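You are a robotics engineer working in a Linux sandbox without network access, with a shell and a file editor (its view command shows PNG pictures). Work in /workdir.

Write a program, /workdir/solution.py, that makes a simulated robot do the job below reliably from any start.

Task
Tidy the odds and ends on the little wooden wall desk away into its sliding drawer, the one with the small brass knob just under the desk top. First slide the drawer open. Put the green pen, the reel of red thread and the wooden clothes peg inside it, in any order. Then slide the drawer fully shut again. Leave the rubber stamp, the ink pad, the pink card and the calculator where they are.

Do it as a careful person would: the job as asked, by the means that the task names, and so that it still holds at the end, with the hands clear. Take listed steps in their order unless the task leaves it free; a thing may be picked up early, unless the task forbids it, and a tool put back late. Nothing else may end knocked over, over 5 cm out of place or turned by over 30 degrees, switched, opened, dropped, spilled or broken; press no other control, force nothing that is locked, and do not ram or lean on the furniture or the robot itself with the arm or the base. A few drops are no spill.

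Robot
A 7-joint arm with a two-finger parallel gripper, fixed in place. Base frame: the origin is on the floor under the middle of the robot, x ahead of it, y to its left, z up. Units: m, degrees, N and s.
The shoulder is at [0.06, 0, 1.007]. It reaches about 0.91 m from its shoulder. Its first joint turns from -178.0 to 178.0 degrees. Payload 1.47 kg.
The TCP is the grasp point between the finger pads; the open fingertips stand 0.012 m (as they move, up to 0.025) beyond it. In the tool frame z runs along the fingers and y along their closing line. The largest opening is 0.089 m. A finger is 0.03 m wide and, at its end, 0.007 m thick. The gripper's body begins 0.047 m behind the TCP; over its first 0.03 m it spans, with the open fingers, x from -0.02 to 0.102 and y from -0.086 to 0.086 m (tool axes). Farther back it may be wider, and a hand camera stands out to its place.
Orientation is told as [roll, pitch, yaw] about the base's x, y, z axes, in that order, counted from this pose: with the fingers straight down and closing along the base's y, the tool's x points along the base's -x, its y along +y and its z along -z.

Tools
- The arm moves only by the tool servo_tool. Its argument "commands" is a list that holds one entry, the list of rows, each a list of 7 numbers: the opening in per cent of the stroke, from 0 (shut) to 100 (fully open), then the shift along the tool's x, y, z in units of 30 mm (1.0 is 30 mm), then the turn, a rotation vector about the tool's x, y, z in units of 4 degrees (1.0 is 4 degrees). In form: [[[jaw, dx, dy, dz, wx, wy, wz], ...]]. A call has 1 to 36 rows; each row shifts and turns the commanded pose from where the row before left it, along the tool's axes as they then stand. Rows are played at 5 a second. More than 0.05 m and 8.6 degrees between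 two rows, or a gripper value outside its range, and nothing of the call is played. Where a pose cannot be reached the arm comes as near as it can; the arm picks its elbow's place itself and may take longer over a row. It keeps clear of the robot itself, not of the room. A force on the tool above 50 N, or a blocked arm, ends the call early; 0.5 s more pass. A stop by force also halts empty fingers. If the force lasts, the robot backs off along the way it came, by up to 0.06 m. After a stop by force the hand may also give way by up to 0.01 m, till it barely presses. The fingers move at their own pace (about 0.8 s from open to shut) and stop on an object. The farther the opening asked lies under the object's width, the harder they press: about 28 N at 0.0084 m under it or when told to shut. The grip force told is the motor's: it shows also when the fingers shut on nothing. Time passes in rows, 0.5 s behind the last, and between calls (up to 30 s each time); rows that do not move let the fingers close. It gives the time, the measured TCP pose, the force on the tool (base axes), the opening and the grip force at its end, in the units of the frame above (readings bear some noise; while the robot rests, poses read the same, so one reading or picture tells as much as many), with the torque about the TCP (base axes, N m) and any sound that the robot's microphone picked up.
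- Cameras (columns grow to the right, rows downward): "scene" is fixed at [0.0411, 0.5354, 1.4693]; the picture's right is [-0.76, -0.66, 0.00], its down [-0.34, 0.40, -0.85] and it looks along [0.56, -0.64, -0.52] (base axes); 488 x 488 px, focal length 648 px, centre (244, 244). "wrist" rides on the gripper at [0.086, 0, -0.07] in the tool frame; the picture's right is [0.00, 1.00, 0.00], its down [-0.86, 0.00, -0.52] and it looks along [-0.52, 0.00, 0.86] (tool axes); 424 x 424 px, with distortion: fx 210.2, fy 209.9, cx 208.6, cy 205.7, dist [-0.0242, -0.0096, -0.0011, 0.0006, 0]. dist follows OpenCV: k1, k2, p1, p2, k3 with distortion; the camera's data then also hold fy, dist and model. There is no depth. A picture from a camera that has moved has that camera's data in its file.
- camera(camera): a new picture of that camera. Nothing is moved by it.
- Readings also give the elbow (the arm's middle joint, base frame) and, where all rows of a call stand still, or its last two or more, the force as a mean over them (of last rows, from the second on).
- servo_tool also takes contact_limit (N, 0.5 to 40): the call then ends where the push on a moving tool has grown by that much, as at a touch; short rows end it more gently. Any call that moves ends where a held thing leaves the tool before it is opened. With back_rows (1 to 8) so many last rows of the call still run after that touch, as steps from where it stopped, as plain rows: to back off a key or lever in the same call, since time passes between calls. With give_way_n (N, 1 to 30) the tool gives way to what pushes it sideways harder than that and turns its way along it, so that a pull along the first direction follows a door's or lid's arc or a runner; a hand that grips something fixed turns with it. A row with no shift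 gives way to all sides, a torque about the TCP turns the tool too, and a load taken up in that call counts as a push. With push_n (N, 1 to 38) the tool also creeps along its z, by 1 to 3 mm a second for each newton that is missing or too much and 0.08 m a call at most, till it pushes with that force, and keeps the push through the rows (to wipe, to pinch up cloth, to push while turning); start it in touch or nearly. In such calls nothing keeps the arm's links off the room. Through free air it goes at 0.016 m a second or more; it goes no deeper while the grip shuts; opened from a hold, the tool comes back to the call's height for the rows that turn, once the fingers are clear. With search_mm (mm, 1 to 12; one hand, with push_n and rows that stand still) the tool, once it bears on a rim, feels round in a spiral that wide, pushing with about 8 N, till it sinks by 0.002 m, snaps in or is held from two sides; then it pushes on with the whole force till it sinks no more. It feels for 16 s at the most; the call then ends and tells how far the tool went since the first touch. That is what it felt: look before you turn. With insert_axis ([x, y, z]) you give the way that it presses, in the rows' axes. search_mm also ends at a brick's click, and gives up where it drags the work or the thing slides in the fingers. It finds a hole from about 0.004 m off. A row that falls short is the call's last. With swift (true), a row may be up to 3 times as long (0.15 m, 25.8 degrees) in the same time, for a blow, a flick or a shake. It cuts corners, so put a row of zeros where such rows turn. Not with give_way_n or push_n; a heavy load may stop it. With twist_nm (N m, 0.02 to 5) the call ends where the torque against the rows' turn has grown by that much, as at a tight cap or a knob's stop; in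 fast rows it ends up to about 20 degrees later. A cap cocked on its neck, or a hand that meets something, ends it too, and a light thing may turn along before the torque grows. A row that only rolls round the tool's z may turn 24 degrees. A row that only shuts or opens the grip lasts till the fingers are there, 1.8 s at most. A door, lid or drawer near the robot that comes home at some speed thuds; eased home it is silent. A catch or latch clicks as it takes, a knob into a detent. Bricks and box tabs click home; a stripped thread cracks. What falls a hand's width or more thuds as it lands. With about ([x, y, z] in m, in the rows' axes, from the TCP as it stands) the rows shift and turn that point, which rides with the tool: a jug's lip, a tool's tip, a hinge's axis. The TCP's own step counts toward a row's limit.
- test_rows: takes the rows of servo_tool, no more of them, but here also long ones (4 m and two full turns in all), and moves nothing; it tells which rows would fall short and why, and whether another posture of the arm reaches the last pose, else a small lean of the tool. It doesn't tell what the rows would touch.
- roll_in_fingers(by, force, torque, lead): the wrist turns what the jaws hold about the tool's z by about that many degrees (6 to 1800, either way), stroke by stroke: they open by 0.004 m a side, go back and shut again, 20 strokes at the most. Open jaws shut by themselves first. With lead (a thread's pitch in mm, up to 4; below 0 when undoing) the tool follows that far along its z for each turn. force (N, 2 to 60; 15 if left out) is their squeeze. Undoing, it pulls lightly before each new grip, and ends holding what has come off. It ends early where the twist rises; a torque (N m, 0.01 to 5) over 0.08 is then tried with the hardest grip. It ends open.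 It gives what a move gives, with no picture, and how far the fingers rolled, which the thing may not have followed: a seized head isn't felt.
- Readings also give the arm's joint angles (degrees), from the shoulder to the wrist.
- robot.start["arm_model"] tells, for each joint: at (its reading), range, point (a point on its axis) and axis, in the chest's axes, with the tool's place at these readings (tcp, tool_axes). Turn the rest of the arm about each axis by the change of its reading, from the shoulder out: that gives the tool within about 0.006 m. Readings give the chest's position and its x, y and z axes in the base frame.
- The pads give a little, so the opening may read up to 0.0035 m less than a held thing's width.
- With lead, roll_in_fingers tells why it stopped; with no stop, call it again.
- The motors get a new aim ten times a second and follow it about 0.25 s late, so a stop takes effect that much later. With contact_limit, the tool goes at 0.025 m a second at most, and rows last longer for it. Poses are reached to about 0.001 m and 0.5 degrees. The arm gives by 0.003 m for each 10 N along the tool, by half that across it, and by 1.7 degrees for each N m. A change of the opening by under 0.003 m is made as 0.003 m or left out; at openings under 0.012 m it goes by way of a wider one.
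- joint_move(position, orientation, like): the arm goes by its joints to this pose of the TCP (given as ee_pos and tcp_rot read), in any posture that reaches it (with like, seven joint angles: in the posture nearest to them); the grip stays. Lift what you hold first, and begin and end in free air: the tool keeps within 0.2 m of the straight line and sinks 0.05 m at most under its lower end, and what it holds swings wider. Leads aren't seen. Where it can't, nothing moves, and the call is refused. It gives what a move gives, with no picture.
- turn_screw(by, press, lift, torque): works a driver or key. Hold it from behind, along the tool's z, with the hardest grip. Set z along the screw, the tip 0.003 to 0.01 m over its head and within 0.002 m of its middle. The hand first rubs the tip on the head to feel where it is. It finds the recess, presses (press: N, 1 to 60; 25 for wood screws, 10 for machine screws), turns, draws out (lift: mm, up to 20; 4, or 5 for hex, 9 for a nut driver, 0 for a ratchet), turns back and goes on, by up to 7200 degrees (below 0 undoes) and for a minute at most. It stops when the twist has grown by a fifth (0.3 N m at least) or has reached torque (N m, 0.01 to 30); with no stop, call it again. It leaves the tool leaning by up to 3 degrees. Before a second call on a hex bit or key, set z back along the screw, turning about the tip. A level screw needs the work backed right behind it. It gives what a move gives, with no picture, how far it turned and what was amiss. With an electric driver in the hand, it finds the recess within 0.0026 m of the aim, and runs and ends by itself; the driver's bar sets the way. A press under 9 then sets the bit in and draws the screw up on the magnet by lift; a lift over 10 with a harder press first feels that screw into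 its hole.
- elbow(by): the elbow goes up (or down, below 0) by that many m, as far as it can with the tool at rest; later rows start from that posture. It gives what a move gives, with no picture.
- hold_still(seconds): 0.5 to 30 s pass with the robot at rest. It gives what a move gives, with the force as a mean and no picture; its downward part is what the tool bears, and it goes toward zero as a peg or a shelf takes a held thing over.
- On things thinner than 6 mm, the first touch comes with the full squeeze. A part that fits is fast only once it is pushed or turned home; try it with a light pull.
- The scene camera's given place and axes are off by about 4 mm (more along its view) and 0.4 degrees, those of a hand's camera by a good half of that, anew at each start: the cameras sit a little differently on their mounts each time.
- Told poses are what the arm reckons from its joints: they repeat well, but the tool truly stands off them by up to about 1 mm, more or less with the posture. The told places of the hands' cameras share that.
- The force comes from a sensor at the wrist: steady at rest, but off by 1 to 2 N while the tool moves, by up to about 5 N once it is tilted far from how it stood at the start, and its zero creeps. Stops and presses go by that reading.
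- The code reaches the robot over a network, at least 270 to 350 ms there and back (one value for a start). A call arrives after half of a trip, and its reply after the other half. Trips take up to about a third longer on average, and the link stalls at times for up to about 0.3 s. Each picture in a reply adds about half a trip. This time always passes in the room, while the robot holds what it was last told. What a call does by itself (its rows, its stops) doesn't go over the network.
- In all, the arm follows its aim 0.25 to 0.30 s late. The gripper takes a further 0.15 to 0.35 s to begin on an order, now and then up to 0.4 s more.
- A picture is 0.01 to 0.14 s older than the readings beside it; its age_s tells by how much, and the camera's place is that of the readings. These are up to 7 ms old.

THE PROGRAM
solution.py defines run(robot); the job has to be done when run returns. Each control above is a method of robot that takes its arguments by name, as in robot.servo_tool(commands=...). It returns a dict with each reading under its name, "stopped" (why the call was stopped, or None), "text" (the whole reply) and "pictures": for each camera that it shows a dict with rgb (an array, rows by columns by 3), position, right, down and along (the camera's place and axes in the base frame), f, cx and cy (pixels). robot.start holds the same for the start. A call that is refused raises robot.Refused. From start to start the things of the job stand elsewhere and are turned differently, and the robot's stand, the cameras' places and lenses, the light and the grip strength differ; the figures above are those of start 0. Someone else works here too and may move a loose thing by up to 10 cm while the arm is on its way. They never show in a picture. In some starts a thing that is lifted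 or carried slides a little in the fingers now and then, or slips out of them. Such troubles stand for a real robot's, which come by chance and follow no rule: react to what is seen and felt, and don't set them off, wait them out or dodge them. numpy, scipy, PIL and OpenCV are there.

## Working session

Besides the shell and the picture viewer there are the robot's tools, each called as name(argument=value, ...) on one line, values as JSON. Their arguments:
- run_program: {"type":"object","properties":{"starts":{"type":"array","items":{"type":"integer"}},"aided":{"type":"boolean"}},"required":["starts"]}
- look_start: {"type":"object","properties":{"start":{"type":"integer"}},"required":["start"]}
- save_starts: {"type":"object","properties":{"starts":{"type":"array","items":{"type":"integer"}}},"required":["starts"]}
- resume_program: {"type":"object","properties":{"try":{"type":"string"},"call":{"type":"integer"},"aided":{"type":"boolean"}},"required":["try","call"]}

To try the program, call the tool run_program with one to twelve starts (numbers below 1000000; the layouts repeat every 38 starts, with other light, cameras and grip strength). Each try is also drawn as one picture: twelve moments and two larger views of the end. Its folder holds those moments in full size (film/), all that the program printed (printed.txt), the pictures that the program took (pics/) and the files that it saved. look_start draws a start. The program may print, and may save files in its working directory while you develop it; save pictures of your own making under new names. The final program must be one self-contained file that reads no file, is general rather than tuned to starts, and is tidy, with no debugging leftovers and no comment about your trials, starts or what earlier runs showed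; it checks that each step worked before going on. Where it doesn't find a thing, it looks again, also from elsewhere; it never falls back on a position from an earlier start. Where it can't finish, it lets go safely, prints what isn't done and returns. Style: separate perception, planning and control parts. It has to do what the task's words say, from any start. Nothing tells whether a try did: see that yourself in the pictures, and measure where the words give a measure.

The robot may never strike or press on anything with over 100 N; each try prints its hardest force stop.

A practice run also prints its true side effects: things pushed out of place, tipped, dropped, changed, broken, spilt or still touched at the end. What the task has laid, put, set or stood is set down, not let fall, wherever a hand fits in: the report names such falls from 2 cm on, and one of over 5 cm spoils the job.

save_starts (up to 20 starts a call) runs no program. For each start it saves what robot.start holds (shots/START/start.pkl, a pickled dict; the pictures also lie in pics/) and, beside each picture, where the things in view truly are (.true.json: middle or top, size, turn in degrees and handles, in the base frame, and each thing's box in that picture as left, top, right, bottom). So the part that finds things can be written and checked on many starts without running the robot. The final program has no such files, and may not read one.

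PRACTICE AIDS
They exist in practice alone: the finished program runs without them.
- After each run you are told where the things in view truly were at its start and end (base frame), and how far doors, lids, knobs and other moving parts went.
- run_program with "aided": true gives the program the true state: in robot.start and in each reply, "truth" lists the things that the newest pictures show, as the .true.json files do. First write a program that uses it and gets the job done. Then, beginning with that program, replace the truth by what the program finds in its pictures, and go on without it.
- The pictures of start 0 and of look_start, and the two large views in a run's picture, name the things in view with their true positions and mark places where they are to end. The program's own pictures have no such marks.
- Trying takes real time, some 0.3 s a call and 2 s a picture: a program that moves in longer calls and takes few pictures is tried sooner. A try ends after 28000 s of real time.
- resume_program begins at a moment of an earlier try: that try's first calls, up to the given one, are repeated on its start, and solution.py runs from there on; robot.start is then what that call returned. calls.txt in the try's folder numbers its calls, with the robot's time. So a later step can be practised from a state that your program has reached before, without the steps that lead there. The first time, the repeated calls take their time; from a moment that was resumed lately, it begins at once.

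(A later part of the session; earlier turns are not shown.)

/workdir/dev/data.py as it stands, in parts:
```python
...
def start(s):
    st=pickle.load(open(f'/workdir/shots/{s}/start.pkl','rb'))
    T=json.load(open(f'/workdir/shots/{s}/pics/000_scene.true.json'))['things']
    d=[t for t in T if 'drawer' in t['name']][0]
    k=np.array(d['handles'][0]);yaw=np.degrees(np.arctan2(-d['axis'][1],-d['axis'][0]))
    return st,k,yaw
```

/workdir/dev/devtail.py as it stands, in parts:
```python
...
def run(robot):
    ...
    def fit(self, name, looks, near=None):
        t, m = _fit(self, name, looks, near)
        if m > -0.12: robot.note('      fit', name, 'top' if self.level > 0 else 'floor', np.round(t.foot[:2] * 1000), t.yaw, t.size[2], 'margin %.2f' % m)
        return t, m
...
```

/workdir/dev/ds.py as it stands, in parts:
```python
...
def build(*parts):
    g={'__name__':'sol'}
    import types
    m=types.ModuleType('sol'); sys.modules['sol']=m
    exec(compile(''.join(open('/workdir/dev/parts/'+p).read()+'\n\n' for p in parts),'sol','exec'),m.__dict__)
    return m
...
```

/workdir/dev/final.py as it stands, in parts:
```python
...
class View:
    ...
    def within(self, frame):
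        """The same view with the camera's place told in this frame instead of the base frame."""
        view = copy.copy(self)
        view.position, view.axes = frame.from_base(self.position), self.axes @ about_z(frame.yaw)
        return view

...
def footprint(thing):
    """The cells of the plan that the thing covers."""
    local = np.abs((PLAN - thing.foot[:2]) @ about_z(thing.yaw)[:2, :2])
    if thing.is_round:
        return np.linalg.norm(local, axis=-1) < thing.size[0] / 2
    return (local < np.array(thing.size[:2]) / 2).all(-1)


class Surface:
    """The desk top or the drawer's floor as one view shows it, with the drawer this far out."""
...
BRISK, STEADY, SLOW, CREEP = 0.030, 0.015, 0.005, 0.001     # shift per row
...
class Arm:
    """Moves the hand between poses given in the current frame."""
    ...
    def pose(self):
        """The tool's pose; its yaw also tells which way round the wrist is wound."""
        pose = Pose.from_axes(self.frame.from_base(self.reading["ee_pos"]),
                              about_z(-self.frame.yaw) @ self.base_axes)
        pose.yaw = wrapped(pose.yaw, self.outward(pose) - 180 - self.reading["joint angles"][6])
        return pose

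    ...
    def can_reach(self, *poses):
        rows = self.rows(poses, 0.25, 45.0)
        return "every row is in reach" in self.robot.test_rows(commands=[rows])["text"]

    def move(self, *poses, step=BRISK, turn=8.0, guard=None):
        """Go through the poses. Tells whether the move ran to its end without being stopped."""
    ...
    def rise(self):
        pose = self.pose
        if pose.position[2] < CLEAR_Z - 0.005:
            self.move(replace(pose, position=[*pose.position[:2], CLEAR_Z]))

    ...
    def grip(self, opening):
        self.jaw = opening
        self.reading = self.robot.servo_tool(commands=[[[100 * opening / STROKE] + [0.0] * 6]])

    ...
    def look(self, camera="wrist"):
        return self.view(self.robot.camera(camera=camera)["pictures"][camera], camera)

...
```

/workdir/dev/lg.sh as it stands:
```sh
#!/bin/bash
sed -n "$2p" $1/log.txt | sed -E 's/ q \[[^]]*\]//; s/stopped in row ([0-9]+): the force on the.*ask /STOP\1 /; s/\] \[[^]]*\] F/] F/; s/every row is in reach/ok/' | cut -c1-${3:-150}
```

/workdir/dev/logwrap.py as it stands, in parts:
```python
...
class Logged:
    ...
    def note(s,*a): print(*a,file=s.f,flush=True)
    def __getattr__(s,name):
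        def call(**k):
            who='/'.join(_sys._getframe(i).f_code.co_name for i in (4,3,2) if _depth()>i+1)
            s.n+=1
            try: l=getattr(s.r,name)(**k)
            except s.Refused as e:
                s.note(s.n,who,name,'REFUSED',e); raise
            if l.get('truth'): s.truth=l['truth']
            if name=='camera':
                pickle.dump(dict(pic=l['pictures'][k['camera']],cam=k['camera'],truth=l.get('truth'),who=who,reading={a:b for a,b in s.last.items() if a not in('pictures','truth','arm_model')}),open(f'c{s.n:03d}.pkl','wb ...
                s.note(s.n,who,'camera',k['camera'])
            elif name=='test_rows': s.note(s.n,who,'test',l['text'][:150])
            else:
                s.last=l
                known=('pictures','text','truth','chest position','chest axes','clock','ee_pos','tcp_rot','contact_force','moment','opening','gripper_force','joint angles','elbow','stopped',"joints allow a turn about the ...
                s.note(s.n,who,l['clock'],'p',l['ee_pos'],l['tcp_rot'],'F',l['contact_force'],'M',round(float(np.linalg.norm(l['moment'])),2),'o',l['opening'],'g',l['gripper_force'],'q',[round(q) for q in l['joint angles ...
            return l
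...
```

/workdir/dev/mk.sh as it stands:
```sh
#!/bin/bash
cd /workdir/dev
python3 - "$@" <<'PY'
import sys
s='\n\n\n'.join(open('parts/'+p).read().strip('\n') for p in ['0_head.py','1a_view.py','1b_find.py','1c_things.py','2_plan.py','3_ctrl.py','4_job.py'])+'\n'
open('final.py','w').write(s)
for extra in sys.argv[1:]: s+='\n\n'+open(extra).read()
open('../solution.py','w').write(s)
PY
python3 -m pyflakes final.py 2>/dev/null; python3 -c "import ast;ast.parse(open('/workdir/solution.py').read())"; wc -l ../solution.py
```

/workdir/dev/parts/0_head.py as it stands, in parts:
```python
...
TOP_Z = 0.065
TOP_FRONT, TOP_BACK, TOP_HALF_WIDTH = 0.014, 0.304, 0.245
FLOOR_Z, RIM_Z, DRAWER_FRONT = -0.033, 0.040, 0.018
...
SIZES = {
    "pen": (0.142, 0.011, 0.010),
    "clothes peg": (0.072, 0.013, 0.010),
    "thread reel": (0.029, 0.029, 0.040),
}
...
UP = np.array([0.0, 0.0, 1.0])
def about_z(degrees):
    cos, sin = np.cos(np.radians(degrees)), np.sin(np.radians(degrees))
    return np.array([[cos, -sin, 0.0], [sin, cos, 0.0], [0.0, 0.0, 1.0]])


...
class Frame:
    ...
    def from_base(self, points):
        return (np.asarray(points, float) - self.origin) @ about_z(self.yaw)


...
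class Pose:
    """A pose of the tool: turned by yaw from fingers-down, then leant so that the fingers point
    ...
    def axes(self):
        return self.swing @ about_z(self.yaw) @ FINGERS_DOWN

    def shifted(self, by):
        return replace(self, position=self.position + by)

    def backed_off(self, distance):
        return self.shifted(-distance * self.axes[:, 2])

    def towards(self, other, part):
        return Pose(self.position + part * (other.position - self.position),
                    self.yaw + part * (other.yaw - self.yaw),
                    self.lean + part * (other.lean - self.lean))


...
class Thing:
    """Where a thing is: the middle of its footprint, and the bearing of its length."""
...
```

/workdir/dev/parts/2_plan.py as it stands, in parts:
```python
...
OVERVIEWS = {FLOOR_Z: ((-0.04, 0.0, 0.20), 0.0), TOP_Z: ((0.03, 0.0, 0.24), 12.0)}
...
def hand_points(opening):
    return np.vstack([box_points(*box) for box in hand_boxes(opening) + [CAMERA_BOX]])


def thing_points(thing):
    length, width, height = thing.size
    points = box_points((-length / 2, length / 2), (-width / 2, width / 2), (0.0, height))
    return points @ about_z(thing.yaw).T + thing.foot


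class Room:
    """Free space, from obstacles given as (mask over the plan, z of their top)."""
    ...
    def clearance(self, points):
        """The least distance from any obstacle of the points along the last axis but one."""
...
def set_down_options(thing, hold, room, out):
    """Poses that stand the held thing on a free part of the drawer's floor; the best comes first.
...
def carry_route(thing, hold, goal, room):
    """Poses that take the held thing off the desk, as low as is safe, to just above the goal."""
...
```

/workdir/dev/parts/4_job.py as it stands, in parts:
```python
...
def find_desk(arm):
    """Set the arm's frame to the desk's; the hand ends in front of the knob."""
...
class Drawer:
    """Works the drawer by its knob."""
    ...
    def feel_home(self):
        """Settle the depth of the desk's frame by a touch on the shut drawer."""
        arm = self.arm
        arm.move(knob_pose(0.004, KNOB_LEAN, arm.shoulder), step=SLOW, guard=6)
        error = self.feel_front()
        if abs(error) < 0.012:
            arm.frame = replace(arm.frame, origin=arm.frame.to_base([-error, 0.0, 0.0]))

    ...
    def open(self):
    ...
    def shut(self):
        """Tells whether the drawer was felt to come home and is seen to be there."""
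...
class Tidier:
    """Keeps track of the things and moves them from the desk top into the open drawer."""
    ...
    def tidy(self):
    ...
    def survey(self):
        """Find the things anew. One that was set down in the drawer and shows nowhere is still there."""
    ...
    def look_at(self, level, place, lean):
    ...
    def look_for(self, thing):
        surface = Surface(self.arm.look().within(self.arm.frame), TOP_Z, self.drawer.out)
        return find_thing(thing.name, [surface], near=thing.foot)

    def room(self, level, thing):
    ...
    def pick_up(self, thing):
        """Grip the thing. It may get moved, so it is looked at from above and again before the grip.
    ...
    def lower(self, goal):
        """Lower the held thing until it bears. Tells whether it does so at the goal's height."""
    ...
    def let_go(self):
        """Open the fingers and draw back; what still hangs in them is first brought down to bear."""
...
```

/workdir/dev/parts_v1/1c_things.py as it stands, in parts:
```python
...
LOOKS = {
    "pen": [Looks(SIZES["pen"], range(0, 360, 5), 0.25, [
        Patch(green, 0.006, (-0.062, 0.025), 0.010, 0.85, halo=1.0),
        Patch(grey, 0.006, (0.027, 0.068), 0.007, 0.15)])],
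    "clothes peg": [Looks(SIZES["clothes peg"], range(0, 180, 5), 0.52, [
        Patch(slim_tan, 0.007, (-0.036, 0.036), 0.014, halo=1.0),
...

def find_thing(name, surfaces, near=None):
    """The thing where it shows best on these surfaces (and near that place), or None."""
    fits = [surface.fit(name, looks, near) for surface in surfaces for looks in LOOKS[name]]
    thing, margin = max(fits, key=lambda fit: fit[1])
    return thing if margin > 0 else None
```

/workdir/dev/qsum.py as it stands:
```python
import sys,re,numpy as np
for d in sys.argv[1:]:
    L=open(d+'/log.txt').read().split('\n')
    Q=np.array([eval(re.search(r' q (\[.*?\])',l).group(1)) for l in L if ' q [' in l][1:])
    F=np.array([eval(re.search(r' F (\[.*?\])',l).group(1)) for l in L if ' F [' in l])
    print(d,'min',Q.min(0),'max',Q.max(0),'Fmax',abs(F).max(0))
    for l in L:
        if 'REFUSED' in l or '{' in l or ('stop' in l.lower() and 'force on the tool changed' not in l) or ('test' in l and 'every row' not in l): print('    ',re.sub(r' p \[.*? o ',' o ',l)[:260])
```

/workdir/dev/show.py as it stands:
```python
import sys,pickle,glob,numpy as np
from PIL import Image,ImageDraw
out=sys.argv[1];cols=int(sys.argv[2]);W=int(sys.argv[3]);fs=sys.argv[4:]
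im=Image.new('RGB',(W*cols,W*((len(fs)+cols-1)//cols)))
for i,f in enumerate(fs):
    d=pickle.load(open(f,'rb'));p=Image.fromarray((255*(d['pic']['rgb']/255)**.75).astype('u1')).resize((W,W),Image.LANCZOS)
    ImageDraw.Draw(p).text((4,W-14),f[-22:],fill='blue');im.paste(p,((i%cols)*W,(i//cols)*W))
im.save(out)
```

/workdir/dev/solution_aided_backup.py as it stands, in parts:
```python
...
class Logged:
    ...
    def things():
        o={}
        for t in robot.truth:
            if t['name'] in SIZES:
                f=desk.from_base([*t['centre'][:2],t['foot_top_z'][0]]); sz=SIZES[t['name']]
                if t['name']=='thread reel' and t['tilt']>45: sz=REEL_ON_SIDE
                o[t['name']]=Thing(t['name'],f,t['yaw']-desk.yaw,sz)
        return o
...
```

run_program(starts=[10,7,9,48,45,55], aided=true)

```text
start 10: the program ran to its end; ended at 115 s after 59 calls; force stops 0; side effects: none; picture: runs/015_start10/film.png
truly, at the start (base frame, m): order desk drawer middle [0.723, 0.07, 0.782], slid to 0.0 (shut 0.0, open 0.203); pen middle [0.67, -0.03, 0.865], turned -80.0 degrees; thread reel middle [0.67, 0.09, 0.88], turned 0.0 degrees; clothes peg middle [0.67, 0.17, 0.865], turned 0.0 degrees
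truly, at the end (base frame, m): order desk drawer middle [0.723, 0.07, 0.782], slid to -0.0 (shut 0.0, open 0.203); pen middle [0.67, -0.03, 0.865], turned -80.0 degrees; thread reel middle [0.67, 0.09, 0.88], turned 0.0 degrees; clothes peg middle [0.67, 0.17, 0.865], turned 0.0 degrees; index card middle [0.785, 0.025, 0.867], turned 90.0 degrees; ink pad middle [0.83, 0.14, 0.868], turned -90.0 degrees; calculator middle [0.81, -0.09, 0.87], turned -84.0 degrees; rubber stamp middle [0.84, 0.26, 0.899], turned -90.0 degrees; ceiling fan regulator middle [0.859, 0.15, 1.25], turned to 0.0 degrees (shut 0.0, open 240.0)
truly, parts that move: order desk drawer slides from 0 (shut) to 203 (open) mm: 0 at the start, 0 to 189.2 on the way, -0 at the end; ceiling fan regulator turns from 0 (shut) to 240 (open) degrees: 0 at the start, 0 to 0 on the way, 0 at the end
handle in frame [-1.1  0.4  1.4] [-2.   0.4  1.4]
out 0.1929 drag 15.4 0.1892
felt -0.05
True

start 7: the program ran to its end; ended at 127 s after 60 calls; force stops 0; side effects: none; picture: runs/015_start7/film.png
truly, at the start (base frame, m): order desk drawer middle [0.455, -0.426, 0.782], slid to 0.0 (shut 0.0, open 0.203); pen middle [0.347, -0.459, 0.865], turned -125.0 degrees; thread reel middle [0.431, -0.375, 0.88], turned -45.0 degrees; clothes peg middle [0.488, -0.318, 0.865], turned -45.0 degrees
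truly, at the end (base frame, m): order desk drawer middle [0.455, -0.426, 0.782], slid to -0.0 (shut 0.0, open 0.203); pen middle [0.347, -0.459, 0.865], turned -125.0 degrees; thread reel middle [0.431, -0.375, 0.88], turned -45.0 degrees; clothes peg middle [0.488, -0.318, 0.865], turned -45.0 degrees; index card middle [0.467, -0.502, 0.867], turned 45.0 degrees; ink pad middle [0.58, -0.452, 0.868], turned -135.0 degrees; calculator middle [0.403, -0.601, 0.87], turned -129.0 degrees; rubber stamp middle [0.672, -0.374, 0.899], turned -135.0 degrees; ceiling fan regulator middle [0.608, -0.466, 1.25], turned to 0.0 degrees (shut 0.0, open 240.0)
truly, parts that move: order desk drawer slides from 0 (shut) to 203 (open) mm: 0 at the start, 0 to 189.3 on the way, -0 at the end; ceiling fan regulator turns from 0 (shut) to 240 (open) degrees: 0 at the start, 0 to 0 on the way, 0 at the end
handle in frame [-1.7 -1.3  3.4] [-1.2 -1.3  3.4]
out 0.1919 drag 9.1 0.1893
felt 0.01
True

start 9: the program ran to its end; ended at 113 s after 59 calls; force stops 0; side effects: none; picture: runs/015_start9/film.png
truly, at the start (base frame, m): order desk drawer middle [0.773, 0.17, 0.782], slid to 0.0 (shut 0.0, open 0.203); pen middle [0.72, 0.07, 0.865], turned -80.0 degrees; thread reel middle [0.72, 0.19, 0.88], turned 0.0 degrees; clothes peg middle [0.72, 0.27, 0.865], turned 0.0 degrees
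truly, at the end (base frame, m): order desk drawer middle [0.773, 0.17, 0.782], slid to -0.0 (shut 0.0, open 0.203); pen middle [0.72, 0.07, 0.865], turned -80.0 degrees; thread reel middle [0.72, 0.19, 0.88], turned 0.0 degrees; clothes peg middle [0.72, 0.27, 0.865], turned 0.0 degrees; index card middle [0.835, 0.125, 0.867], turned 90.0 degrees; ink pad middle [0.88, 0.24, 0.868], turned -90.0 degrees; calculator middle [0.86, 0.01, 0.87], turned -84.0 degrees; rubber stamp middle [0.89, 0.36, 0.899], turned -90.0 degrees
truly, parts that move: order desk drawer slides from 0 (shut) to 203 (open) mm: 0 at the start, 0 to 187.8 on the way, -0 at the end
handle in frame [-8.8  0.8  2.9] [-2.3  0.8  2.9]
out 0.1913 drag 11.7 0.1878
felt -0.1
True

start 48: the program ran to its end; ended at 113 s after 59 calls; force stops 0; side effects: none; picture: runs/015_start48/film.png
truly, at the start (base frame, m): order desk drawer middle [0.723, 0.07, 0.782], slid to 0.0 (shut 0.0, open 0.203); pen middle [0.67, -0.03, 0.865], turned -80.0 degrees; thread reel middle [0.67, 0.09, 0.88], turned 0.0 degrees; clothes peg middle [0.67, 0.17, 0.865], turned 0.0 degrees
truly, at the end (base frame, m): order desk drawer middle [0.723, 0.07, 0.782], slid to -0.0 (shut 0.0, open 0.203); pen middle [0.67, -0.03, 0.865], turned -80.0 degrees; thread reel middle [0.67, 0.09, 0.88], turned 0.0 degrees; clothes peg middle [0.67, 0.17, 0.865], turned 0.0 degrees; index card middle [0.785, 0.025, 0.867], turned 90.0 degrees; ink pad middle [0.83, 0.14, 0.868], turned -90.0 degrees; calculator middle [0.81, -0.09, 0.87], turned -84.0 degrees; rubber stamp middle [0.84, 0.26, 0.899], turned -90.0 degrees; ceiling fan regulator middle [0.859, 0.15, 1.25], turned to 0.0 degrees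 (shut 0.0, open 240.0)
truly, parts that move: order desk drawer slides from 0 (shut) to 203 (open) mm: 0 at the start, 0 to 191 on the way, -0 at the end; ceiling fan regulator turns from 0 (shut) to 240 (open) degrees: 0 at the start, 0 to 0 on the way, 0 at the end
handle in frame [-8.2 -0.2 -1.3] [-1.9 -0.2 -1.3]
out 0.1921 drag 7.2 0.191
felt -0.11
True

start 45: the program ran to its end; ended at 128 s after 60 calls; force stops 0; side effects: none; picture: runs/015_start45/film.png
truly, at the start (base frame, m): order desk drawer middle [0.455, -0.426, 0.782], slid to 0.0 (shut 0.0, open 0.203); pen middle [0.347, -0.459, 0.865], turned -125.0 degrees; thread reel middle [0.431, -0.375, 0.88], turned -45.0 degrees; clothes peg middle [0.488, -0.318, 0.865], turned -45.0 degrees; index card middle [0.467, -0.502, 0.867], turned 45.0 degrees; calculator middle [0.403, -0.601, 0.87], turned -129.0 degrees; ink pad middle [0.58, -0.452, 0.868], turned -135.0 degrees
truly, at the end (base frame, m): order desk drawer middle [0.455, -0.426, 0.782], slid to -0.0 (shut 0.0, open 0.203); pen middle [0.347, -0.459, 0.865], turned -125.0 degrees; thread reel middle [0.431, -0.375, 0.88], turned -45.0 degrees; clothes peg middle [0.488, -0.318, 0.865], turned -45.0 degrees; index card middle [0.467, -0.502, 0.867], turned 45.0 degrees; ink pad middle [0.58, -0.452, 0.868], turned -135.0 degrees; calculator middle [0.403, -0.601, 0.87], turned -129.0 degrees; rubber stamp middle [0.672, -0.374, 0.899], turned -135.0 degrees
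truly, parts that move: order desk drawer slides from 0 (shut) to 203 (open) mm: 0 at the start, 0 to 188.5 on the way, -0 at the end
handle in frame [-1.9  1.8  2.9] [-1.9  1.8  2.9]
out 0.1917 drag 7.9 0.1885
felt 0.21
True

start 55: the program ran to its end; ended at 117 s after 59 calls; force stops 0; side effects: none; picture: runs/015_start55/film.png
truly, at the start (base frame, m): order desk drawer middle [0.391, 0.49, 0.782], slid to 0.0 (shut 0.0, open 0.203); pen middle [0.424, 0.382, 0.865], turned -35.0 degrees; thread reel middle [0.34, 0.467, 0.88], turned 45.0 degrees; clothes peg middle [0.283, 0.523, 0.865], turned 45.0 degrees; ink pad middle [0.417, 0.615, 0.868], turned -45.0 degrees; index card middle [0.467, 0.502, 0.867], turned 135.0 degrees; rubber stamp middle [0.34, 0.707, 0.899], turned -45.0 degrees; calculator middle [0.566, 0.438, 0.87], turned -39.0 degrees
truly, at the end (base frame, m): order desk drawer middle [0.391, 0.49, 0.782], slid to -0.0 (shut 0.0, open 0.203); pen middle [0.424, 0.382, 0.865], turned -35.0 degrees; thread reel middle [0.34, 0.467, 0.88], turned 45.0 degrees; clothes peg middle [0.283, 0.523, 0.865], turned 45.0 degrees; index card middle [0.467, 0.502, 0.867], turned 135.0 degrees; ink pad middle [0.417, 0.615, 0.868], turned -45.0 degrees; calculator middle [0.566, 0.438, 0.87], turned -39.0 degrees; rubber stamp middle [0.34, 0.707, 0.899], turned -45.0 degrees
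truly, parts that move: order desk drawer slides from 0 (shut) to 203 (open) mm: 0 at the start, 0 to 187.7 on the way, -0 at the end
handle in frame [-8.4  1.1  1.9] [-1.8  1.1  1.9]
out 0.1919 drag 15.4 0.1877
felt -0.16
True
```

```bash
cd /workdir; cat > dev/exp_scatter.py <<'E'
_fit = Surface.fit
def true_things(robot, arm):
    T = {}
    for t in robot.truth:
        if 'size' in t and 'centre' in t:
            c = arm.frame.from_base(t['centre'])
            T.setdefault(t['name'], []).append((Thing(t['name'], np.array([c[0], c[1], TOP_Z]), t['yaw'] - arm.frame.yaw, tuple(t['size'])), c, t.get('tilt')))
    return T

def relocate(robot, arm, tidier, name, rng):
    tidier.survey()
    T = true_things(robot, arm)
    others = [v[0][0] for k, v in T.items() if k != name and v[0][1][2] > 0.05]
    room = Room([(footprint(t), TOP_Z + max(t.size[2], 0.012)) for t in others])
    thing = tidier.pick_up(tidier.things[name])
    if not thing: print('prelude pick failed', name); return
    hold = arm.pose
    shape = hand_points(thing.size[1] + 0.006) @ hold.axes.T + hold.position - thing.foot
    body = thing_points(thing) - thing.foot
    for i in range(3000):
        d = about_z(rng.uniform(0, 360))[:, 0] * rng.uniform(0.05, 0.1); a = rng.uniform(-45, 45)
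        R = about_z(a); f = thing.foot + d
        b = body @ R.T + f
        if b[:, 0].min() < TOP_FRONT + 0.002 or np.abs(b[:, 1]).max() > TOP_HALF_WIDTH - 0.002: continue
        c = min(room.clearance(shape @ R.T + f), room.clearance(b))
        if c < 0.003: continue
        tight = c < 0.009 or b[:, 0].min() < TOP_FRONT + 0.01 or np.abs(b[:, 1]).max() > TOP_HALF_WIDTH - 0.02
        if not tight and rng.random() < 0.9: continue
        goal = Pose(f + R @ (hold.position - thing.foot), hold.yaw + a, R @ hold.lean)
        if arm.can_reach(goal.shifted(0.05 * UP), goal): break
    else: goal = hold
    arm.move(hold.shifted(0.05 * UP), goal.shifted(0.05 * UP), step=STEADY)
    tidier.lower(goal)
    arm.grip(arm.opening + 0.006); arm.move(arm.pose.backed_off(0.05), step=SLOW); arm.rise()

def report(robot, arm, word):
    T = true_things(robot, arm)
    print(word, '; '.join(f"{n[-4:]} {np.round(T[n][0][1] * 1000).astype(int).tolist()} {T[n][0][0].yaw:.0f}/{T[n][0][2]}" if n in T else n + ' unseen' for n in SIZES))

def start_job(robot):
    def fit(self, name, looks, near=None):
        t, m = _fit(self, name, looks, near)
        if m > -0.12: robot.note('      fit', name, 'top' if self.level > 0 else 'floor', np.round(t.foot[:2] * 1000), t.yaw, t.size[2], 'margin %.2f' % m)
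        return t, m
    Surface.fit = fit
    rng = np.random.default_rng(int(np.asarray(robot.start['pictures']['wrist']['rgb'], np.int64).sum()) + SALT)
    arm = Arm(robot); drawer = Drawer(arm); tidier = Tidier(arm, drawer)
    find_desk(arm); drawer.feel_home(); drawer.open()
    return rng, arm, drawer, tidier

SALT = 1
def run(robot):
    robot = Logged(robot)
    rng, arm, drawer, tidier = start_job(robot)
    for name in SIZES: relocate(robot, arm, tidier, name, rng)
    robot.note('=== TIDY'); n = robot.n
    tidier.things = {}
    tidier.look_at(TOP_Z, *OVERVIEWS[TOP_Z]); report(robot, arm, 'before')
    tidier.tidy()
    tidier.look_at(FLOOR_Z, *OVERVIEWS[FLOOR_Z]); report(robot, arm, 'after')
    print('left', tidier.left_out, 'calls', n, robot.n - n)
E
dev/mk.sh logwrap.py exp_scatter.py
```

```text
1294 ../solution.py
```

run_program(starts=[38,39,45,47,51,55], aided=true)

```text
start 38: the program ran to its end; ended at 361 s after 163 calls; force stops 0; side effects: none; picture: runs/016_start38/film.png
truly, at the start (base frame, m): order desk drawer middle [0.773, 0.02, 0.782], slid to 0.0 (shut 0.0, open 0.203); pen middle [0.72, -0.08, 0.865], turned -80.0 degrees; thread reel middle [0.72, 0.04, 0.88], turned 0.0 degrees; clothes peg middle [0.72, 0.12, 0.865], turned 0.0 degrees
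truly, at the end (base frame, m): order desk drawer middle [0.583, 0.02, 0.782], slid to 0.1907 (shut 0.0, open 0.203); pen middle [0.565, -0.082, 0.767], turned -90.0 degrees; order desk drawer top [0.607, 0.02, 0.762], turned 0.0 degrees; thread reel middle [0.566, 0.073, 0.782], turned -18.0 degrees; clothes peg middle [0.603, 0.019, 0.767], turned 90.0 degrees; white candle middle [0.617, 0.095, 0.771], turned -1.0 degrees; white candle middle [0.618, 0.124, 0.771], turned 2.0 degrees; index card middle [0.835, -0.025, 0.867], turned 90.0 degrees; white candle middle [0.618, 0.147, 0.771], turned 0.0 degrees; white candle middle [0.617, 0.176, 0.771], turned 0.0 degrees; ink pad middle [0.88, 0.09, 0.868], turned -90.0 degrees; white candle middle [0.618, 0.199, 0.771], turned 0.0 degrees; calculator middle [0.86, -0.14, 0.87], turned -84.0 degrees; rubber stamp middle [0.89, 0.21, 0.899], turned -90.0 degrees
truly, parts that move: order desk drawer slides from 0 (shut) to 203 (open) mm: 0 at the start, 0 to 190.7 on the way, 190.7 at the end
before pen [61, -168, 69] -71/0;  peg [88, 156, 69] 37/0; reel [53, 110, 84] 17/0
after pen [-91, -101, -29] -90/0;  peg [-53, 0, -29] 90/0; reel [-90, 54, -14] -18/0
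left [] calls 90 73

start 39: the program ran to its end; ended at 346 s after 163 calls; force stops 0; side effects: none; picture: runs/016_start39/film.png
truly, at the start (base frame, m): order desk drawer middle [0.723, 0.22, 0.782], slid to 0.0 (shut 0.0, open 0.203); pen middle [0.67, 0.12, 0.865], turned -80.0 degrees; thread reel middle [0.67, 0.24, 0.88], turned 0.0 degrees; clothes peg middle [0.67, 0.32, 0.865], turned 0.0 degrees
truly, at the end (base frame, m): order desk drawer middle [0.537, 0.22, 0.782], slid to 0.1859 (shut 0.0, open 0.203); pen middle [0.519, 0.114, 0.767], turned -90.0 degrees; order desk drawer top [0.561, 0.22, 0.762], turned 0.0 degrees; thread reel middle [0.511, 0.253, 0.782], turned 133.0 degrees; clothes peg middle [0.554, 0.213, 0.767], turned -90.0 degrees; white candle middle [0.571, 0.295, 0.771], turned 0.0 degrees; white candle middle [0.572, 0.324, 0.771], turned 2.0 degrees; index card middle [0.785, 0.175, 0.867], turned 90.0 degrees; white candle middle [0.572, 0.347, 0.771], turned 0.0 degrees; white candle middle [0.572, 0.376, 0.771], turned 0.0 degrees; ink pad middle [0.83, 0.29, 0.868], turned -90.0 degrees; white candle middle [0.573, 0.399, 0.771], turned 0.0 degrees; calculator middle [0.81, 0.06, 0.87], turned -84.0 degrees; rubber stamp middle [0.84, 0.41, 0.899], turned -90.0 degrees
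truly, parts that move: order desk drawer slides from 0 (shut) to 203 (open) mm: 0 at the start, 0 to 185.9 on the way, 185.9 at the end
before pen [46, -47, 71] -72/0;  peg [57, 169, 71] -30/0; reel [92, 73, 86] 37/0
after pen [-87, -106, -27] -90/0;  peg [-52, -7, -27] -90/0; reel [-95, 33, -12] 133/0
left [] calls 93 70

start 45: the program ran to its end; ended at 362 s after 161 calls; force stops 0; side effects: none; picture: runs/016_start45/film.png
truly, at the start (base frame, m): order desk drawer middle [0.455, -0.426, 0.782], slid to 0.0 (shut 0.0, open 0.203); pen middle [0.347, -0.459, 0.865], turned -125.0 degrees; thread reel middle [0.431, -0.375, 0.88], turned -45.0 degrees; clothes peg middle [0.488, -0.318, 0.865], turned -45.0 degrees; index card middle [0.467, -0.502, 0.867], turned 45.0 degrees; calculator middle [0.403, -0.601, 0.87], turned -129.0 degrees; ink pad middle [0.58, -0.452, 0.868], turned -135.0 degrees
truly, at the end (base frame, m): order desk drawer middle [0.321, -0.292, 0.782], slid to 0.1897 (shut 0.0, open 0.203); pen middle [0.254, -0.376, 0.766], turned -135.0 degrees; order desk drawer top [0.338, -0.309, 0.762], turned -45.0 degrees; thread reel middle [0.334, -0.244, 0.782], turned -18.0 degrees; clothes peg middle [0.341, -0.293, 0.767], turned -135.0 degrees; white candle middle [0.398, -0.264, 0.771], turned -45.0 degrees; white candle middle [0.419, -0.243, 0.771], turned -43.0 degrees; white candle middle [0.435, -0.227, 0.771], turned -45.0 degrees; index card middle [0.467, -0.502, 0.867], turned 45.0 degrees; white candle middle [0.455, -0.207, 0.771], turned -45.0 degrees; white candle middle [0.473, -0.191, 0.771], turned -45.0 degrees; ink pad middle [0.58, -0.452, 0.868], turned -135.0 degrees; calculator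 middle [0.403, -0.601, 0.87], turned -129.0 degrees; rubber stamp middle [0.672, -0.374, 0.899], turned -135.0 degrees
truly, parts that move: order desk drawer slides from 0 (shut) to 203 (open) mm: 0 at the start, 0 to 189.7 on the way, 189.7 at the end
before pen [96, -151, 73] -96/18;  peg [62, 162, 73] -11/0; reel [48, -74, 88] 28/0
after pen [-60, -107, -26] -90/36;  peg [-58, 13, -25] -90/0; reel [-97, 43, -10] 27/0
left [] calls 92 69

start 47: the program ran to its end; ended at 510 s after 270 calls; force stops 0; side effects: none; picture: runs/016_start47/film.png
truly, at the start (base frame, m): order desk drawer middle [0.773, 0.17, 0.782], slid to 0.0 (shut 0.0, open 0.203); pen middle [0.72, 0.07, 0.865], turned -80.0 degrees; thread reel middle [0.72, 0.19, 0.88], turned 0.0 degrees; clothes peg middle [0.72, 0.27, 0.865], turned 0.0 degrees
truly, at the end (base frame, m): order desk drawer middle [0.584, 0.17, 0.782], slid to 0.1891 (shut 0.0, open 0.203); pen middle [0.569, 0.064, 0.767], turned -90.0 degrees; order desk drawer top [0.608, 0.17, 0.762], turned 0.0 degrees; thread reel middle [0.696, 0.114, 0.88], turned -26.0 degrees; clothes peg middle [0.589, 0.161, 0.767], turned 91.0 degrees; white candle middle [0.618, 0.245, 0.771], turned 0.0 degrees; white candle middle [0.619, 0.274, 0.771], turned 2.0 degrees; white candle middle [0.619, 0.297, 0.771], turned 0.0 degrees; index card middle [0.835, 0.125, 0.867], turned 90.0 degrees; white candle middle [0.619, 0.326, 0.771], turned 0.0 degrees; white candle middle [0.62, 0.349, 0.771], turned 0.0 degrees; ink pad middle [0.88, 0.24, 0.868], turned -90.0 degrees; calculator middle [0.86, 0.01, 0.87], turned -84.0 degrees; rubber stamp middle [0.89, 0.36, 0.899], turned -90.0 degrees
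truly, parts that move: order desk drawer slides from 0 (shut) to 203 (open) mm: 0 at the start, 0 to 189.1 on the way, 189.1 at the end
before pen [22, -156, 71] -90/0;  peg [60, 159, 71] 7/0; reel [40, -56, 86] -26/0
after pen [-88, -106, -27] -90/0;  peg [-67, -9, -27] 91/0; reel [40, -56, 86] -26/0
left ['thread reel'] calls 119 151

start 51: the program ran to its end; ended at 352 s after 159 calls; force stops 0; side effects: none; picture: runs/016_start51/film.png
truly, at the start (base frame, m): order desk drawer middle [0.673, 0.12, 0.782], slid to 0.0 (shut 0.0, open 0.203); pen middle [0.62, 0.02, 0.865], turned -80.0 degrees; thread reel middle [0.62, 0.14, 0.88], turned 0.0 degrees; clothes peg middle [0.62, 0.22, 0.865], turned 0.0 degrees; calculator middle [0.76, -0.04, 0.87], turned -84.0 degrees
truly, at the end (base frame, m): order desk drawer middle [0.485, 0.12, 0.782], slid to 0.1886 (shut 0.0, open 0.203); pen middle [0.469, 0.013, 0.766], turned -90.0 degrees; order desk drawer top [0.509, 0.12, 0.762], turned 0.0 degrees; thread reel middle [0.493, 0.158, 0.782], turned 23.0 degrees; clothes peg middle [0.503, 0.102, 0.767], turned 90.0 degrees; white candle middle [0.519, 0.195, 0.771], turned 0.0 degrees; white candle middle [0.52, 0.224, 0.771], turned 2.0 degrees; white candle middle [0.52, 0.247, 0.771], turned 0.0 degrees; index card middle [0.735, 0.075, 0.867], turned 90.0 degrees; white candle middle [0.519, 0.276, 0.771], turned 0.0 degrees; white candle middle [0.521, 0.299, 0.771], turned 0.0 degrees; ink pad middle [0.78, 0.19, 0.868], turned -90.0 degrees; calculator middle [0.76, -0.04, 0.87], turned -84.0 degrees; rubber stamp middle [0.79, 0.31, 0.899], turned -90.0 degrees
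truly, parts that move: order desk drawer slides from 0 (shut) to 203 (open) mm: 0 at the start, 0 to 188.6 on the way, 188.6 at the end
before pen [43, -161, 72] -83/18;  peg [112, 56, 72] 33/0; reel [83, -55, 87] 23/0
after pen [-87, -106, -27] -90/36;  peg [-53, -17, -26] 90/0; reel [-63, 39, -11] 23/0
left [] calls 91 68

start 55: the program ran to its end; ended at 377 s after 173 calls; force stops 0; side effects: none; picture: runs/016_start55/film.png
truly, at the start (base frame, m): order desk drawer middle [0.391, 0.49, 0.782], slid to 0.0 (shut 0.0, open 0.203); pen middle [0.424, 0.382, 0.865], turned -35.0 degrees; thread reel middle [0.34, 0.467, 0.88], turned 45.0 degrees; clothes peg middle [0.283, 0.523, 0.865], turned 45.0 degrees; ink pad middle [0.417, 0.615, 0.868], turned -45.0 degrees; index card middle [0.467, 0.502, 0.867], turned 135.0 degrees; rubber stamp middle [0.34, 0.707, 0.899], turned -45.0 degrees; calculator middle [0.566, 0.438, 0.87], turned -39.0 degrees
truly, at the end (base frame, m): order desk drawer middle [0.259, 0.357, 0.782], slid to 0.1877 (shut 0.0, open 0.203); pen middle [0.318, 0.273, 0.767], turned -45.0 degrees; order desk drawer top [0.275, 0.374, 0.762], turned 45.0 degrees; thread reel middle [0.21, 0.376, 0.782], turned 1.0 degrees; clothes peg middle [0.269, 0.366, 0.767], turned 135.0 degrees; white candle middle [0.23, 0.434, 0.771], turned 45.0 degrees; white candle middle [0.21, 0.456, 0.771], turned 47.0 degrees; white candle middle [0.194, 0.472, 0.771], turned 45.0 degrees; index card middle [0.467, 0.502, 0.867], turned 135.0 degrees; white candle middle [0.173, 0.492, 0.771], turned 45.0 degrees; white candle middle [0.157, 0.509, 0.771], turned 45.0 degrees; ink pad middle [0.417, 0.615, 0.868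], turned -45.0 degrees; calculator middle [0.566, 0.438, 0.87], turned -39.0 degrees; rubber stamp middle [0.34, 0.707, 0.899], turned -45.0 degrees
truly, parts that move: order desk drawer slides from 0 (shut) to 203 (open) mm: 0 at the start, 0 to 187.7 on the way, 187.7 at the end
before pen [102, -141, 72] -117/0;  peg [53, 177, 72] 30/0; reel [70, 85, 87] -6/0
after pen [-88, -101, -26] -90/0;  peg [-57, 0, -26] 90/0; reel [-91, 48, -11] -44/0
left [] calls 90 83
```

```bash
cd /workdir; n=$(grep -n '=== TIDY' runs/016_start47/log.txt | cut -d: -f1); dev/lg.sh runs/016_start47 "$n,\$" 135 | sed -E 's/ M [0-9.]+//; s/ g [0-9.]+//' | awk '/fit clothes peg floor/{c++} c>=1' | head -60; python3 dev/qsum.py runs/016* | grep -v 'stretched' | cut -c1-200
```

```text
      fit clothes peg floor [-68.  -8.] 90.0 0.01 margin 0.40
      fit thread reel top [ 40. -58.] 0.0 0.04 margin 0.19
169 pick_up/reachable_grasp/can_reach test ok
170 tidy/pick_up/move 327.9 p [0.6965, 0.1115, 0.9391] F [0.3, 0.1, -0.3] o 0.0584  
171 pick_up/look_for/look camera wrist
      fit thread reel top [ 38. -56.] 0.0 0.04 margin 0.22
172 tidy/pick_up/move 331.7 p [0.6939, 0.1144, 0.8934] F [0.4, -0.2, -0.1] o 0.0584  
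173 pick_up/touch_down/move 335.9 p [0.6946, 0.1143, 0.8817] F [0.3, -0.2, 0.7] o 0.0584 STOP16 
174 pick_up/look_for/look camera wrist
      fit thread reel top [ 38. -56.] 0.0 0.04 margin 0.20
      fit thread reel top [ 40. -52.] 90.0 0.029 margin 0.21
175 tidy/pick_up/move 338.8 p [0.6932, 0.1146, 0.9394] F [0.3, -0.1, -0.6] o 0.0584  
176 pick_up/reachable_grasp/can_reach test ok
177 tidy/pick_up/move 341.3 p [0.6964, 0.1179, 0.9392] F [0.2, 0.0, -0.4] o 0.0584  
178 pick_up/look_for/look camera wrist
      fit thread reel top [ 38. -56.] 0.0 0.04 margin 0.26
179 pick_up/reachable_grasp/can_reach test ok
180 tidy/pick_up/move 344.7 p [0.6944, 0.1145, 0.9395] F [0.1, 0.2, -0.3] o 0.0584  
181 pick_up/look_for/look camera wrist
      fit thread reel top [ 38. -56.] 0.0 0.04 margin 0.23
182 tidy/pick_up/move 348.5 p [0.6943, 0.1145, 0.8931] F [0.1, 0.2, -0.1] o 0.0584  
183 pick_up/touch_down/move 352.6 p [0.695, 0.1146, 0.8814] F [-0.1, 0.0, 0.6] o 0.0584 STOP16 
184 pick_up/look_for/look camera wrist
      fit thread reel top [ 38. -56.] 0.0 0.04 margin 0.20
      fit thread reel top [ 40. -52.] 90.0 0.029 margin 0.23
185 tidy/pick_up/move 355.7 p [0.6933, 0.1141, 0.9391] F [0.1, 0.1, -0.3] o 0.0584  
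186 pick_up/reachable_grasp/can_reach test ok
187 tidy/pick_up/move 358.1 p [0.6962, 0.1187, 0.9387] F [0.2, 0.0, -0.6] o 0.0584  
188 pick_up/look_for/look camera wrist
      fit thread reel top [ 38. -56.] 0.0 0.04 margin 0.26
189 tidy/rise/move 360.1 p [0.6964, 0.1185, 0.9533] F [0.3, 0.1, -0.4] o 0.0584  
190 survey/look_at/move 363.4 p [0.616, 0.1698, 0.9942] F [-0.2, 0.1, -0.3] o 0.0883  
191 survey/look_at/look camera wrist
192 survey/look_at/move 365.7 p [0.6864, 0.1713, 1.0332] F [0.5, 0.0, -1.0] o 0.0883  
193 survey/look_at/look camera wrist
      fit pen floor [ -86. -106.] 270.0 0.01 margin 0.58
      fit clothes peg floor [-68.  -8.] 90.0 0.01 margin 0.40
      fit clothes peg top [292. 226.] 35.0 0.01 margin -0.11
      fit thread reel top [ 40. -58.] 0.0 0.04 margin 0.20
194 pick_up/reachable_grasp/can_reach test ok
195 tidy/pick_up/move 374.4 p [0.6966, 0.1123, 0.9404] F [0.0, 0.0, 0.0] o 0.0584  
196 pick_up/look_for/look camera wrist
      fit thread reel top [ 38. -58.] 0.0 0.04 margin 0.23
197 tidy/pick_up/move 378.2 p [0.6938, 0.1118, 0.8924] F [0.2, -0.1, -0.2] o 0.0584  
198 pick_up/touch_down/move 381.9 p [0.6934, 0.1117, 0.8814] F [-0.1, 0.0, 0.8] o 0.0584 STOP14 
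199 pick_up/look_for/look camera wrist
      fit thread reel top [ 38. -56.] 0.0 0.04 margin 0.18
      fit thread reel top [ 40. -52.] 90.0 0.029 margin 0.21
200 tidy/pick_up/move 384.9 p [0.6944, 0.113, 0.9385] F [0.1, 0.0, -0.6] o 0.0584  
201 pick_up/reachable_grasp/can_reach test ok
202 tidy/pick_up/move 387.6 p [0.6966, 0.1189, 0.9396] F [0.4, 0.1, -0.3] o 0.0584  
203 pick_up/look_for/look camera wrist
      fit thread reel top [ 38. -56.] 0.0 0.04 margin 0.26
204 pick_up/reachable_grasp/can_reach test ok
205 tidy/pick_up/move 390.9 p [0.6943, 0.1137, 0.9401] F [0.6, 0.3, -0.3] o 0.0584  
206 pick_up/look_for/look camera wrist
      fit thread reel top [ 38. -56.] 0.0 0.04 margin 0.23
207 tidy/pick_up/move 394.6 p [0.6942, 0.1144, 0.8925] F [0.3, 0.1, -0.2] o 0.0584  
208 pick_up/touch_down/move 398.5 p [0.6945, 0.1142, 0.8815] F [-0.1, 0.1, 0.8] o 0.0584 STOP15 
209 pick_up/look_for/look camera wrist
runs/016_start38 min [  -8  -10  -25   25  -42   14 -169] max [ 25  62   2 142  19  93   3] Fmax [ 7.6 13.2  2.7]
runs/016_start39 min [  10  -11  -24   22  -42   27 -162] max [ 45  63  16 134  16  94  59] Fmax [14.2 13.3  6.3]
runs/016_start45 min [ -76  -40  -44   88  -13   12 -160] max [ -1  31  19 167  66  92 165] Fmax [ 8.1 13.1  2.8]
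runs/016_start47 min [  -3   -4  -22   24  -38   23 -163] max [ 36  65  26 131  18  87  17] Fmax [ 9.2 11.   4.3]
runs/016_start51 min [ -69  -25  -47   69  -52   16 -175] max [ 55  55  97 154  22  88 -20] Fmax [ 9.2 13.8  4.4]
runs/016_start55 min [  33  -30  -37   86  -58   19 -175] max [ 88  29  17 160  18  89   2] Fmax [10.6 20.4  6.8]
     106 tidy/carry_in/move 215.3 o 0.0 g 21.1 q [37, 18, 2, 101, -1, 60, -65] stopped in row 4: the held thing left the tool; the commanded pose is  
```

```bash
cd /workdir; python3 dev/show.py /tmp/a.png 3 424 runs/016_start47/c171.pkl runs/016_start47/c174.pkl runs/016_start47/c178.pkl runs/016_start55/c1{02,10,12}.pkl 2>&1 | tail -1; ls runs/016_start55/c1[01]*.pkl; dev/lg.sh runs/016_start55 "120,160" 135 | sed -E 's/ M [0-9.]+//; s/ g [0-9.]+//' | awk '$1>=103 || /fit/' | head -24; grep -o '^[0-9]* [a-z_/]* \| q \[[^]]*\]' runs/016_start51/log.txt | tr -d '\n' | sed -E 's/\]([0-9])/]\n\1/g' | awk -F'[][,]' '($4>45||$4<-45)' | cut -c1-120
```

```text
FileNotFoundError: [Errno 2] No such file or directory: 'runs/016_start55/c110.pkl'
runs/016_start55/c102.pkl
runs/016_start55/c109.pkl
runs/016_start55/c111.pkl
runs/016_start55/c114.pkl
runs/016_start55/c117.pkl
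      fit pen top [ 102. -142.] 240.0 0.01 margin 0.59
      fit pen top [ 102. -142.] 240.0 0.01 margin 0.54
103 close_on/shift/move 209.0 p [0.4891, 0.352, 0.8858] F [0.2, 0.2, 0.0] o 0.0232  
104 pick_up/close_on/grip 210.7 p [0.4891, 0.3521, 0.8857] F [0.4, 0.1, -0.1] o 0.0101  
105 carry_in/<genexpr>/can_reach test ok
106 tidy/carry_in/move 215.3 p [0.4888, 0.3517, 0.92] F [0.3, 0.2, 0.0] o 0.0 stopped in row 4: the held thing left the t
107 carry_in/let_go/move 217.2 p [0.4887, 0.3518, 0.9704] F [0.4, 0.4, 0.2] o 0.0  
108 survey/look_at/move 221.3 p [0.2803, 0.3785, 0.9924] F [0.1, 0.4, 0.0] o 0.0887  
109 survey/look_at/look camera wrist
110 survey/look_at/move 223.5 p [0.3305, 0.4279, 1.0329] F [0.5, 0.5, -0.3] o 0.0887  
111 survey/look_at/look camera wrist
      fit pen top [ 106. -148.] 240.0 0.01 margin 0.45
      fit clothes peg top [ 58. 178.] 30.0 0.01 margin 0.40
      fit thread reel top [74. 86.] 0.0 0.04 margin 0.31
112 pick_up/reachable_grasp/can_reach test ok
113 tidy/pick_up/move 233.0 p [0.4958, 0.3511, 0.9392] F [0.2, 0.3, -0.1] o 0.0232  
114 pick_up/look_for/look camera wrist
      fit pen top [ 100. -146.] 240.0 0.01 margin 0.63
115 tidy/pick_up/move 237.2 p [0.4903, 0.3469, 0.892] F [0.0, 0.2, 0.2] o 0.0232  
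116 pick_up/touch_down/move 240.5 p [0.4905, 0.3472, 0.8846] F [-0.1, 0.3, 0.5] o 0.0232 STOP12 
117 pick_up/look_for/look camera wrist
      fit pen top [  98. -148.] 240.0 0.01 margin 0.59
118 close_on/shift/move 242.7 p [0.49, 0.3467, 0.8859] F [0.3, 0.1, -0.1] o 0.0232  
119 pick_up/close_on/grip 244.4 p [0.49, 0.3467, 0.8858] F [0.3, 0.1, 0.0] o 0.0101  
37 survey/look_at/look       38 pick_up/reachable_grasp/can_reach 39 relocate/pick_up/move  q [41, 25, -47, 97, 20, 67, 
46 run/relocate/can_reach 47 run/relocate/move  q [37, 21, -47, 103, 17, 64, -113]
48 relocate/lower/move  q [37, 24, -47, 106, 20, 59, -115]
49 relocate/lower/move  q [36, 25, -46, 106, 21, 57, -116]
50 run/relocate/grip  q [36, 25, -46, 106, 21, 57, -116]
51 run/relocate/move  q [37, 21, -47, 103, 17, 64, -113]
52 relocate/rise/move  q [37, 20, -47, 101, 16, 66, -112]
65 run/relocate/can_reach 66 run/relocate/move  q [-22, 52, 66, 71, -46, 83, -175]
67 relocate/lower/move  q [-22, 54, 64, 76, -48, 78, -174]
68 relocate/lower/move  q [-22, 54, 63, 76, -48, 77, -174]
69 run/relocate/grip  q [-22, 55, 63, 76, -48, 77, -174]
70 run/relocate/move  q [-22, 53, 66, 71, -47, 84, -175]
71 relocate/rise/move  q [-22, 53, 69, 69, -48, 87, -175]
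72 survey/look_at/move  q [-69, 29, 97, 112, -30, 74, -139]
159 run/look_at/look 
```

```bash
cd /workdir; python3 dev/show.py /tmp/a.png 3 424 runs/016_start47/c171.pkl runs/016_start47/c174.pkl runs/016_start47/c178.pkl
```

```text
(no output)
```

View /tmp/a.png

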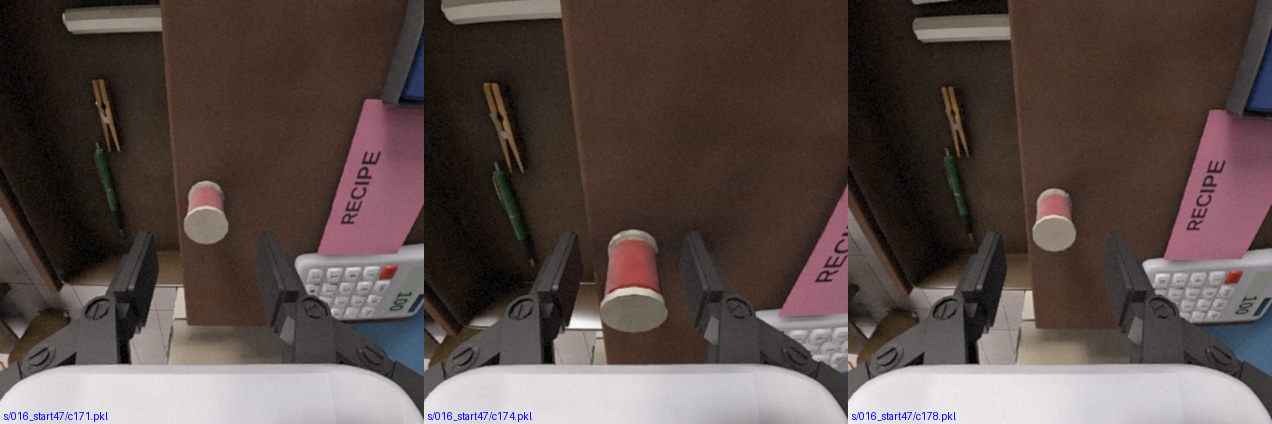

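```bash
cd /workdir; python3 - <<'E'
def sub(p,pairs):
    p='dev/parts/'+p; s=open(p).read()
    for a,b in pairs:
        assert s.count(a)==1,(p,a,s.count(a))
        s=s.replace(a,b)
    open(p,'w').write(s)
sub('1c_things.py',[('''def find_thing(name, surfaces, near=None):
    """The thing where it shows best on these surfaces (and near that place), or None."""
    fits = [surface.fit(name, looks, near) for surface in surfaces for looks in LOOKS[name]]
    thing, margin = max(fits, key=lambda fit: fit[1])
    return thing if margin > 0 else None
''','''def find_thing(name, surfaces):
    """The thing where it shows best on these surfaces, or None."""
    fits = [surface.fit(name, looks) for surface in surfaces for looks in LOOKS[name]]
    thing, margin = max(fits, key=lambda fit: fit[1])
    return thing if margin > 0 else None


def find_again(last, surface):
    """The thing near where it was last seen, if possible resting as it did then, or None."""
    for looks in sorted(LOOKS[last.name], key=lambda looks: looks.size != last.size):
        thing, margin = surface.fit(last.name, looks, last.foot)
        if margin > 0:
            return thing
    return None
''')])
sub('4_job.py',[('''        surface = Surface(self.arm.look().within(self.arm.frame), TOP_Z, self.drawer.out)
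        return find_thing(thing.name, [surface], near=thing.foot)
''','''        return find_again(thing, Surface(self.arm.look().within(self.arm.frame), TOP_Z, self.drawer.out))
''')])
E
python3 - <<'E'
s=open('/workdir/dev/exp_scatter.py').read()
s=s[:s.index('SALT = 1')]
s+='''SALT = 1
def run(robot):
    robot = Logged(robot)
    rng, arm, drawer, tidier = start_job(robot)
    carry = tidier.carry_in; done = set()
    def bad_carry(thing):
        if thing.name in done: return carry(thing)
        done.add(thing.name)
        hold = arm.pose
        goal = set_down_options(thing, hold, tidier.room(FLOOR_Z, thing), drawer.out)[0]
        route = [hold] + carry_route(thing, hold, goal, tidier.room(TOP_Z, thing))
        over_desk = rng.random() < 0.6
        stop = route[1].towards(route[2], rng.uniform(0, 0.25) if over_desk else rng.uniform(0.25, 0.9))
        if thing.is_round:
            stop = replace(stop, lean=stop.lean + stop.axes[:, 0] * [1, 1, 0] * rng.choice([-1, 1]) * 38, yaw=stop.yaw).shifted(0.005 * UP)
            if not arm.can_reach(stop): stop = replace(stop, lean=2 * route[1].lean - stop.lean)
        arm.move(route[1], stop, step=STEADY)
        arm.grip(arm.opening + 0.012); arm.move(arm.pose.shifted(0.03 * UP)); arm.grip(0.0)
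        del tidier.things[thing.name]
        tidier.let_go(); arm.rise()
        tidier.look_at(FLOOR_Z, *OVERVIEWS[FLOOR_Z]); report(robot, arm, 'dropped ' + thing.name[-4:])
    tidier.carry_in = bad_carry
    tidier.tidy()
    tidier.look_at(FLOOR_Z, *OVERVIEWS[FLOOR_Z]); report(robot, arm, 'after')
    print('left', tidier.left_out, 'shut', drawer.shut())
'''
open('/workdir/dev/exp_drop.py','w').write(s)
E
dev/mk.sh logwrap.py exp_drop.py
```

```text
1316 ../solution.py
```

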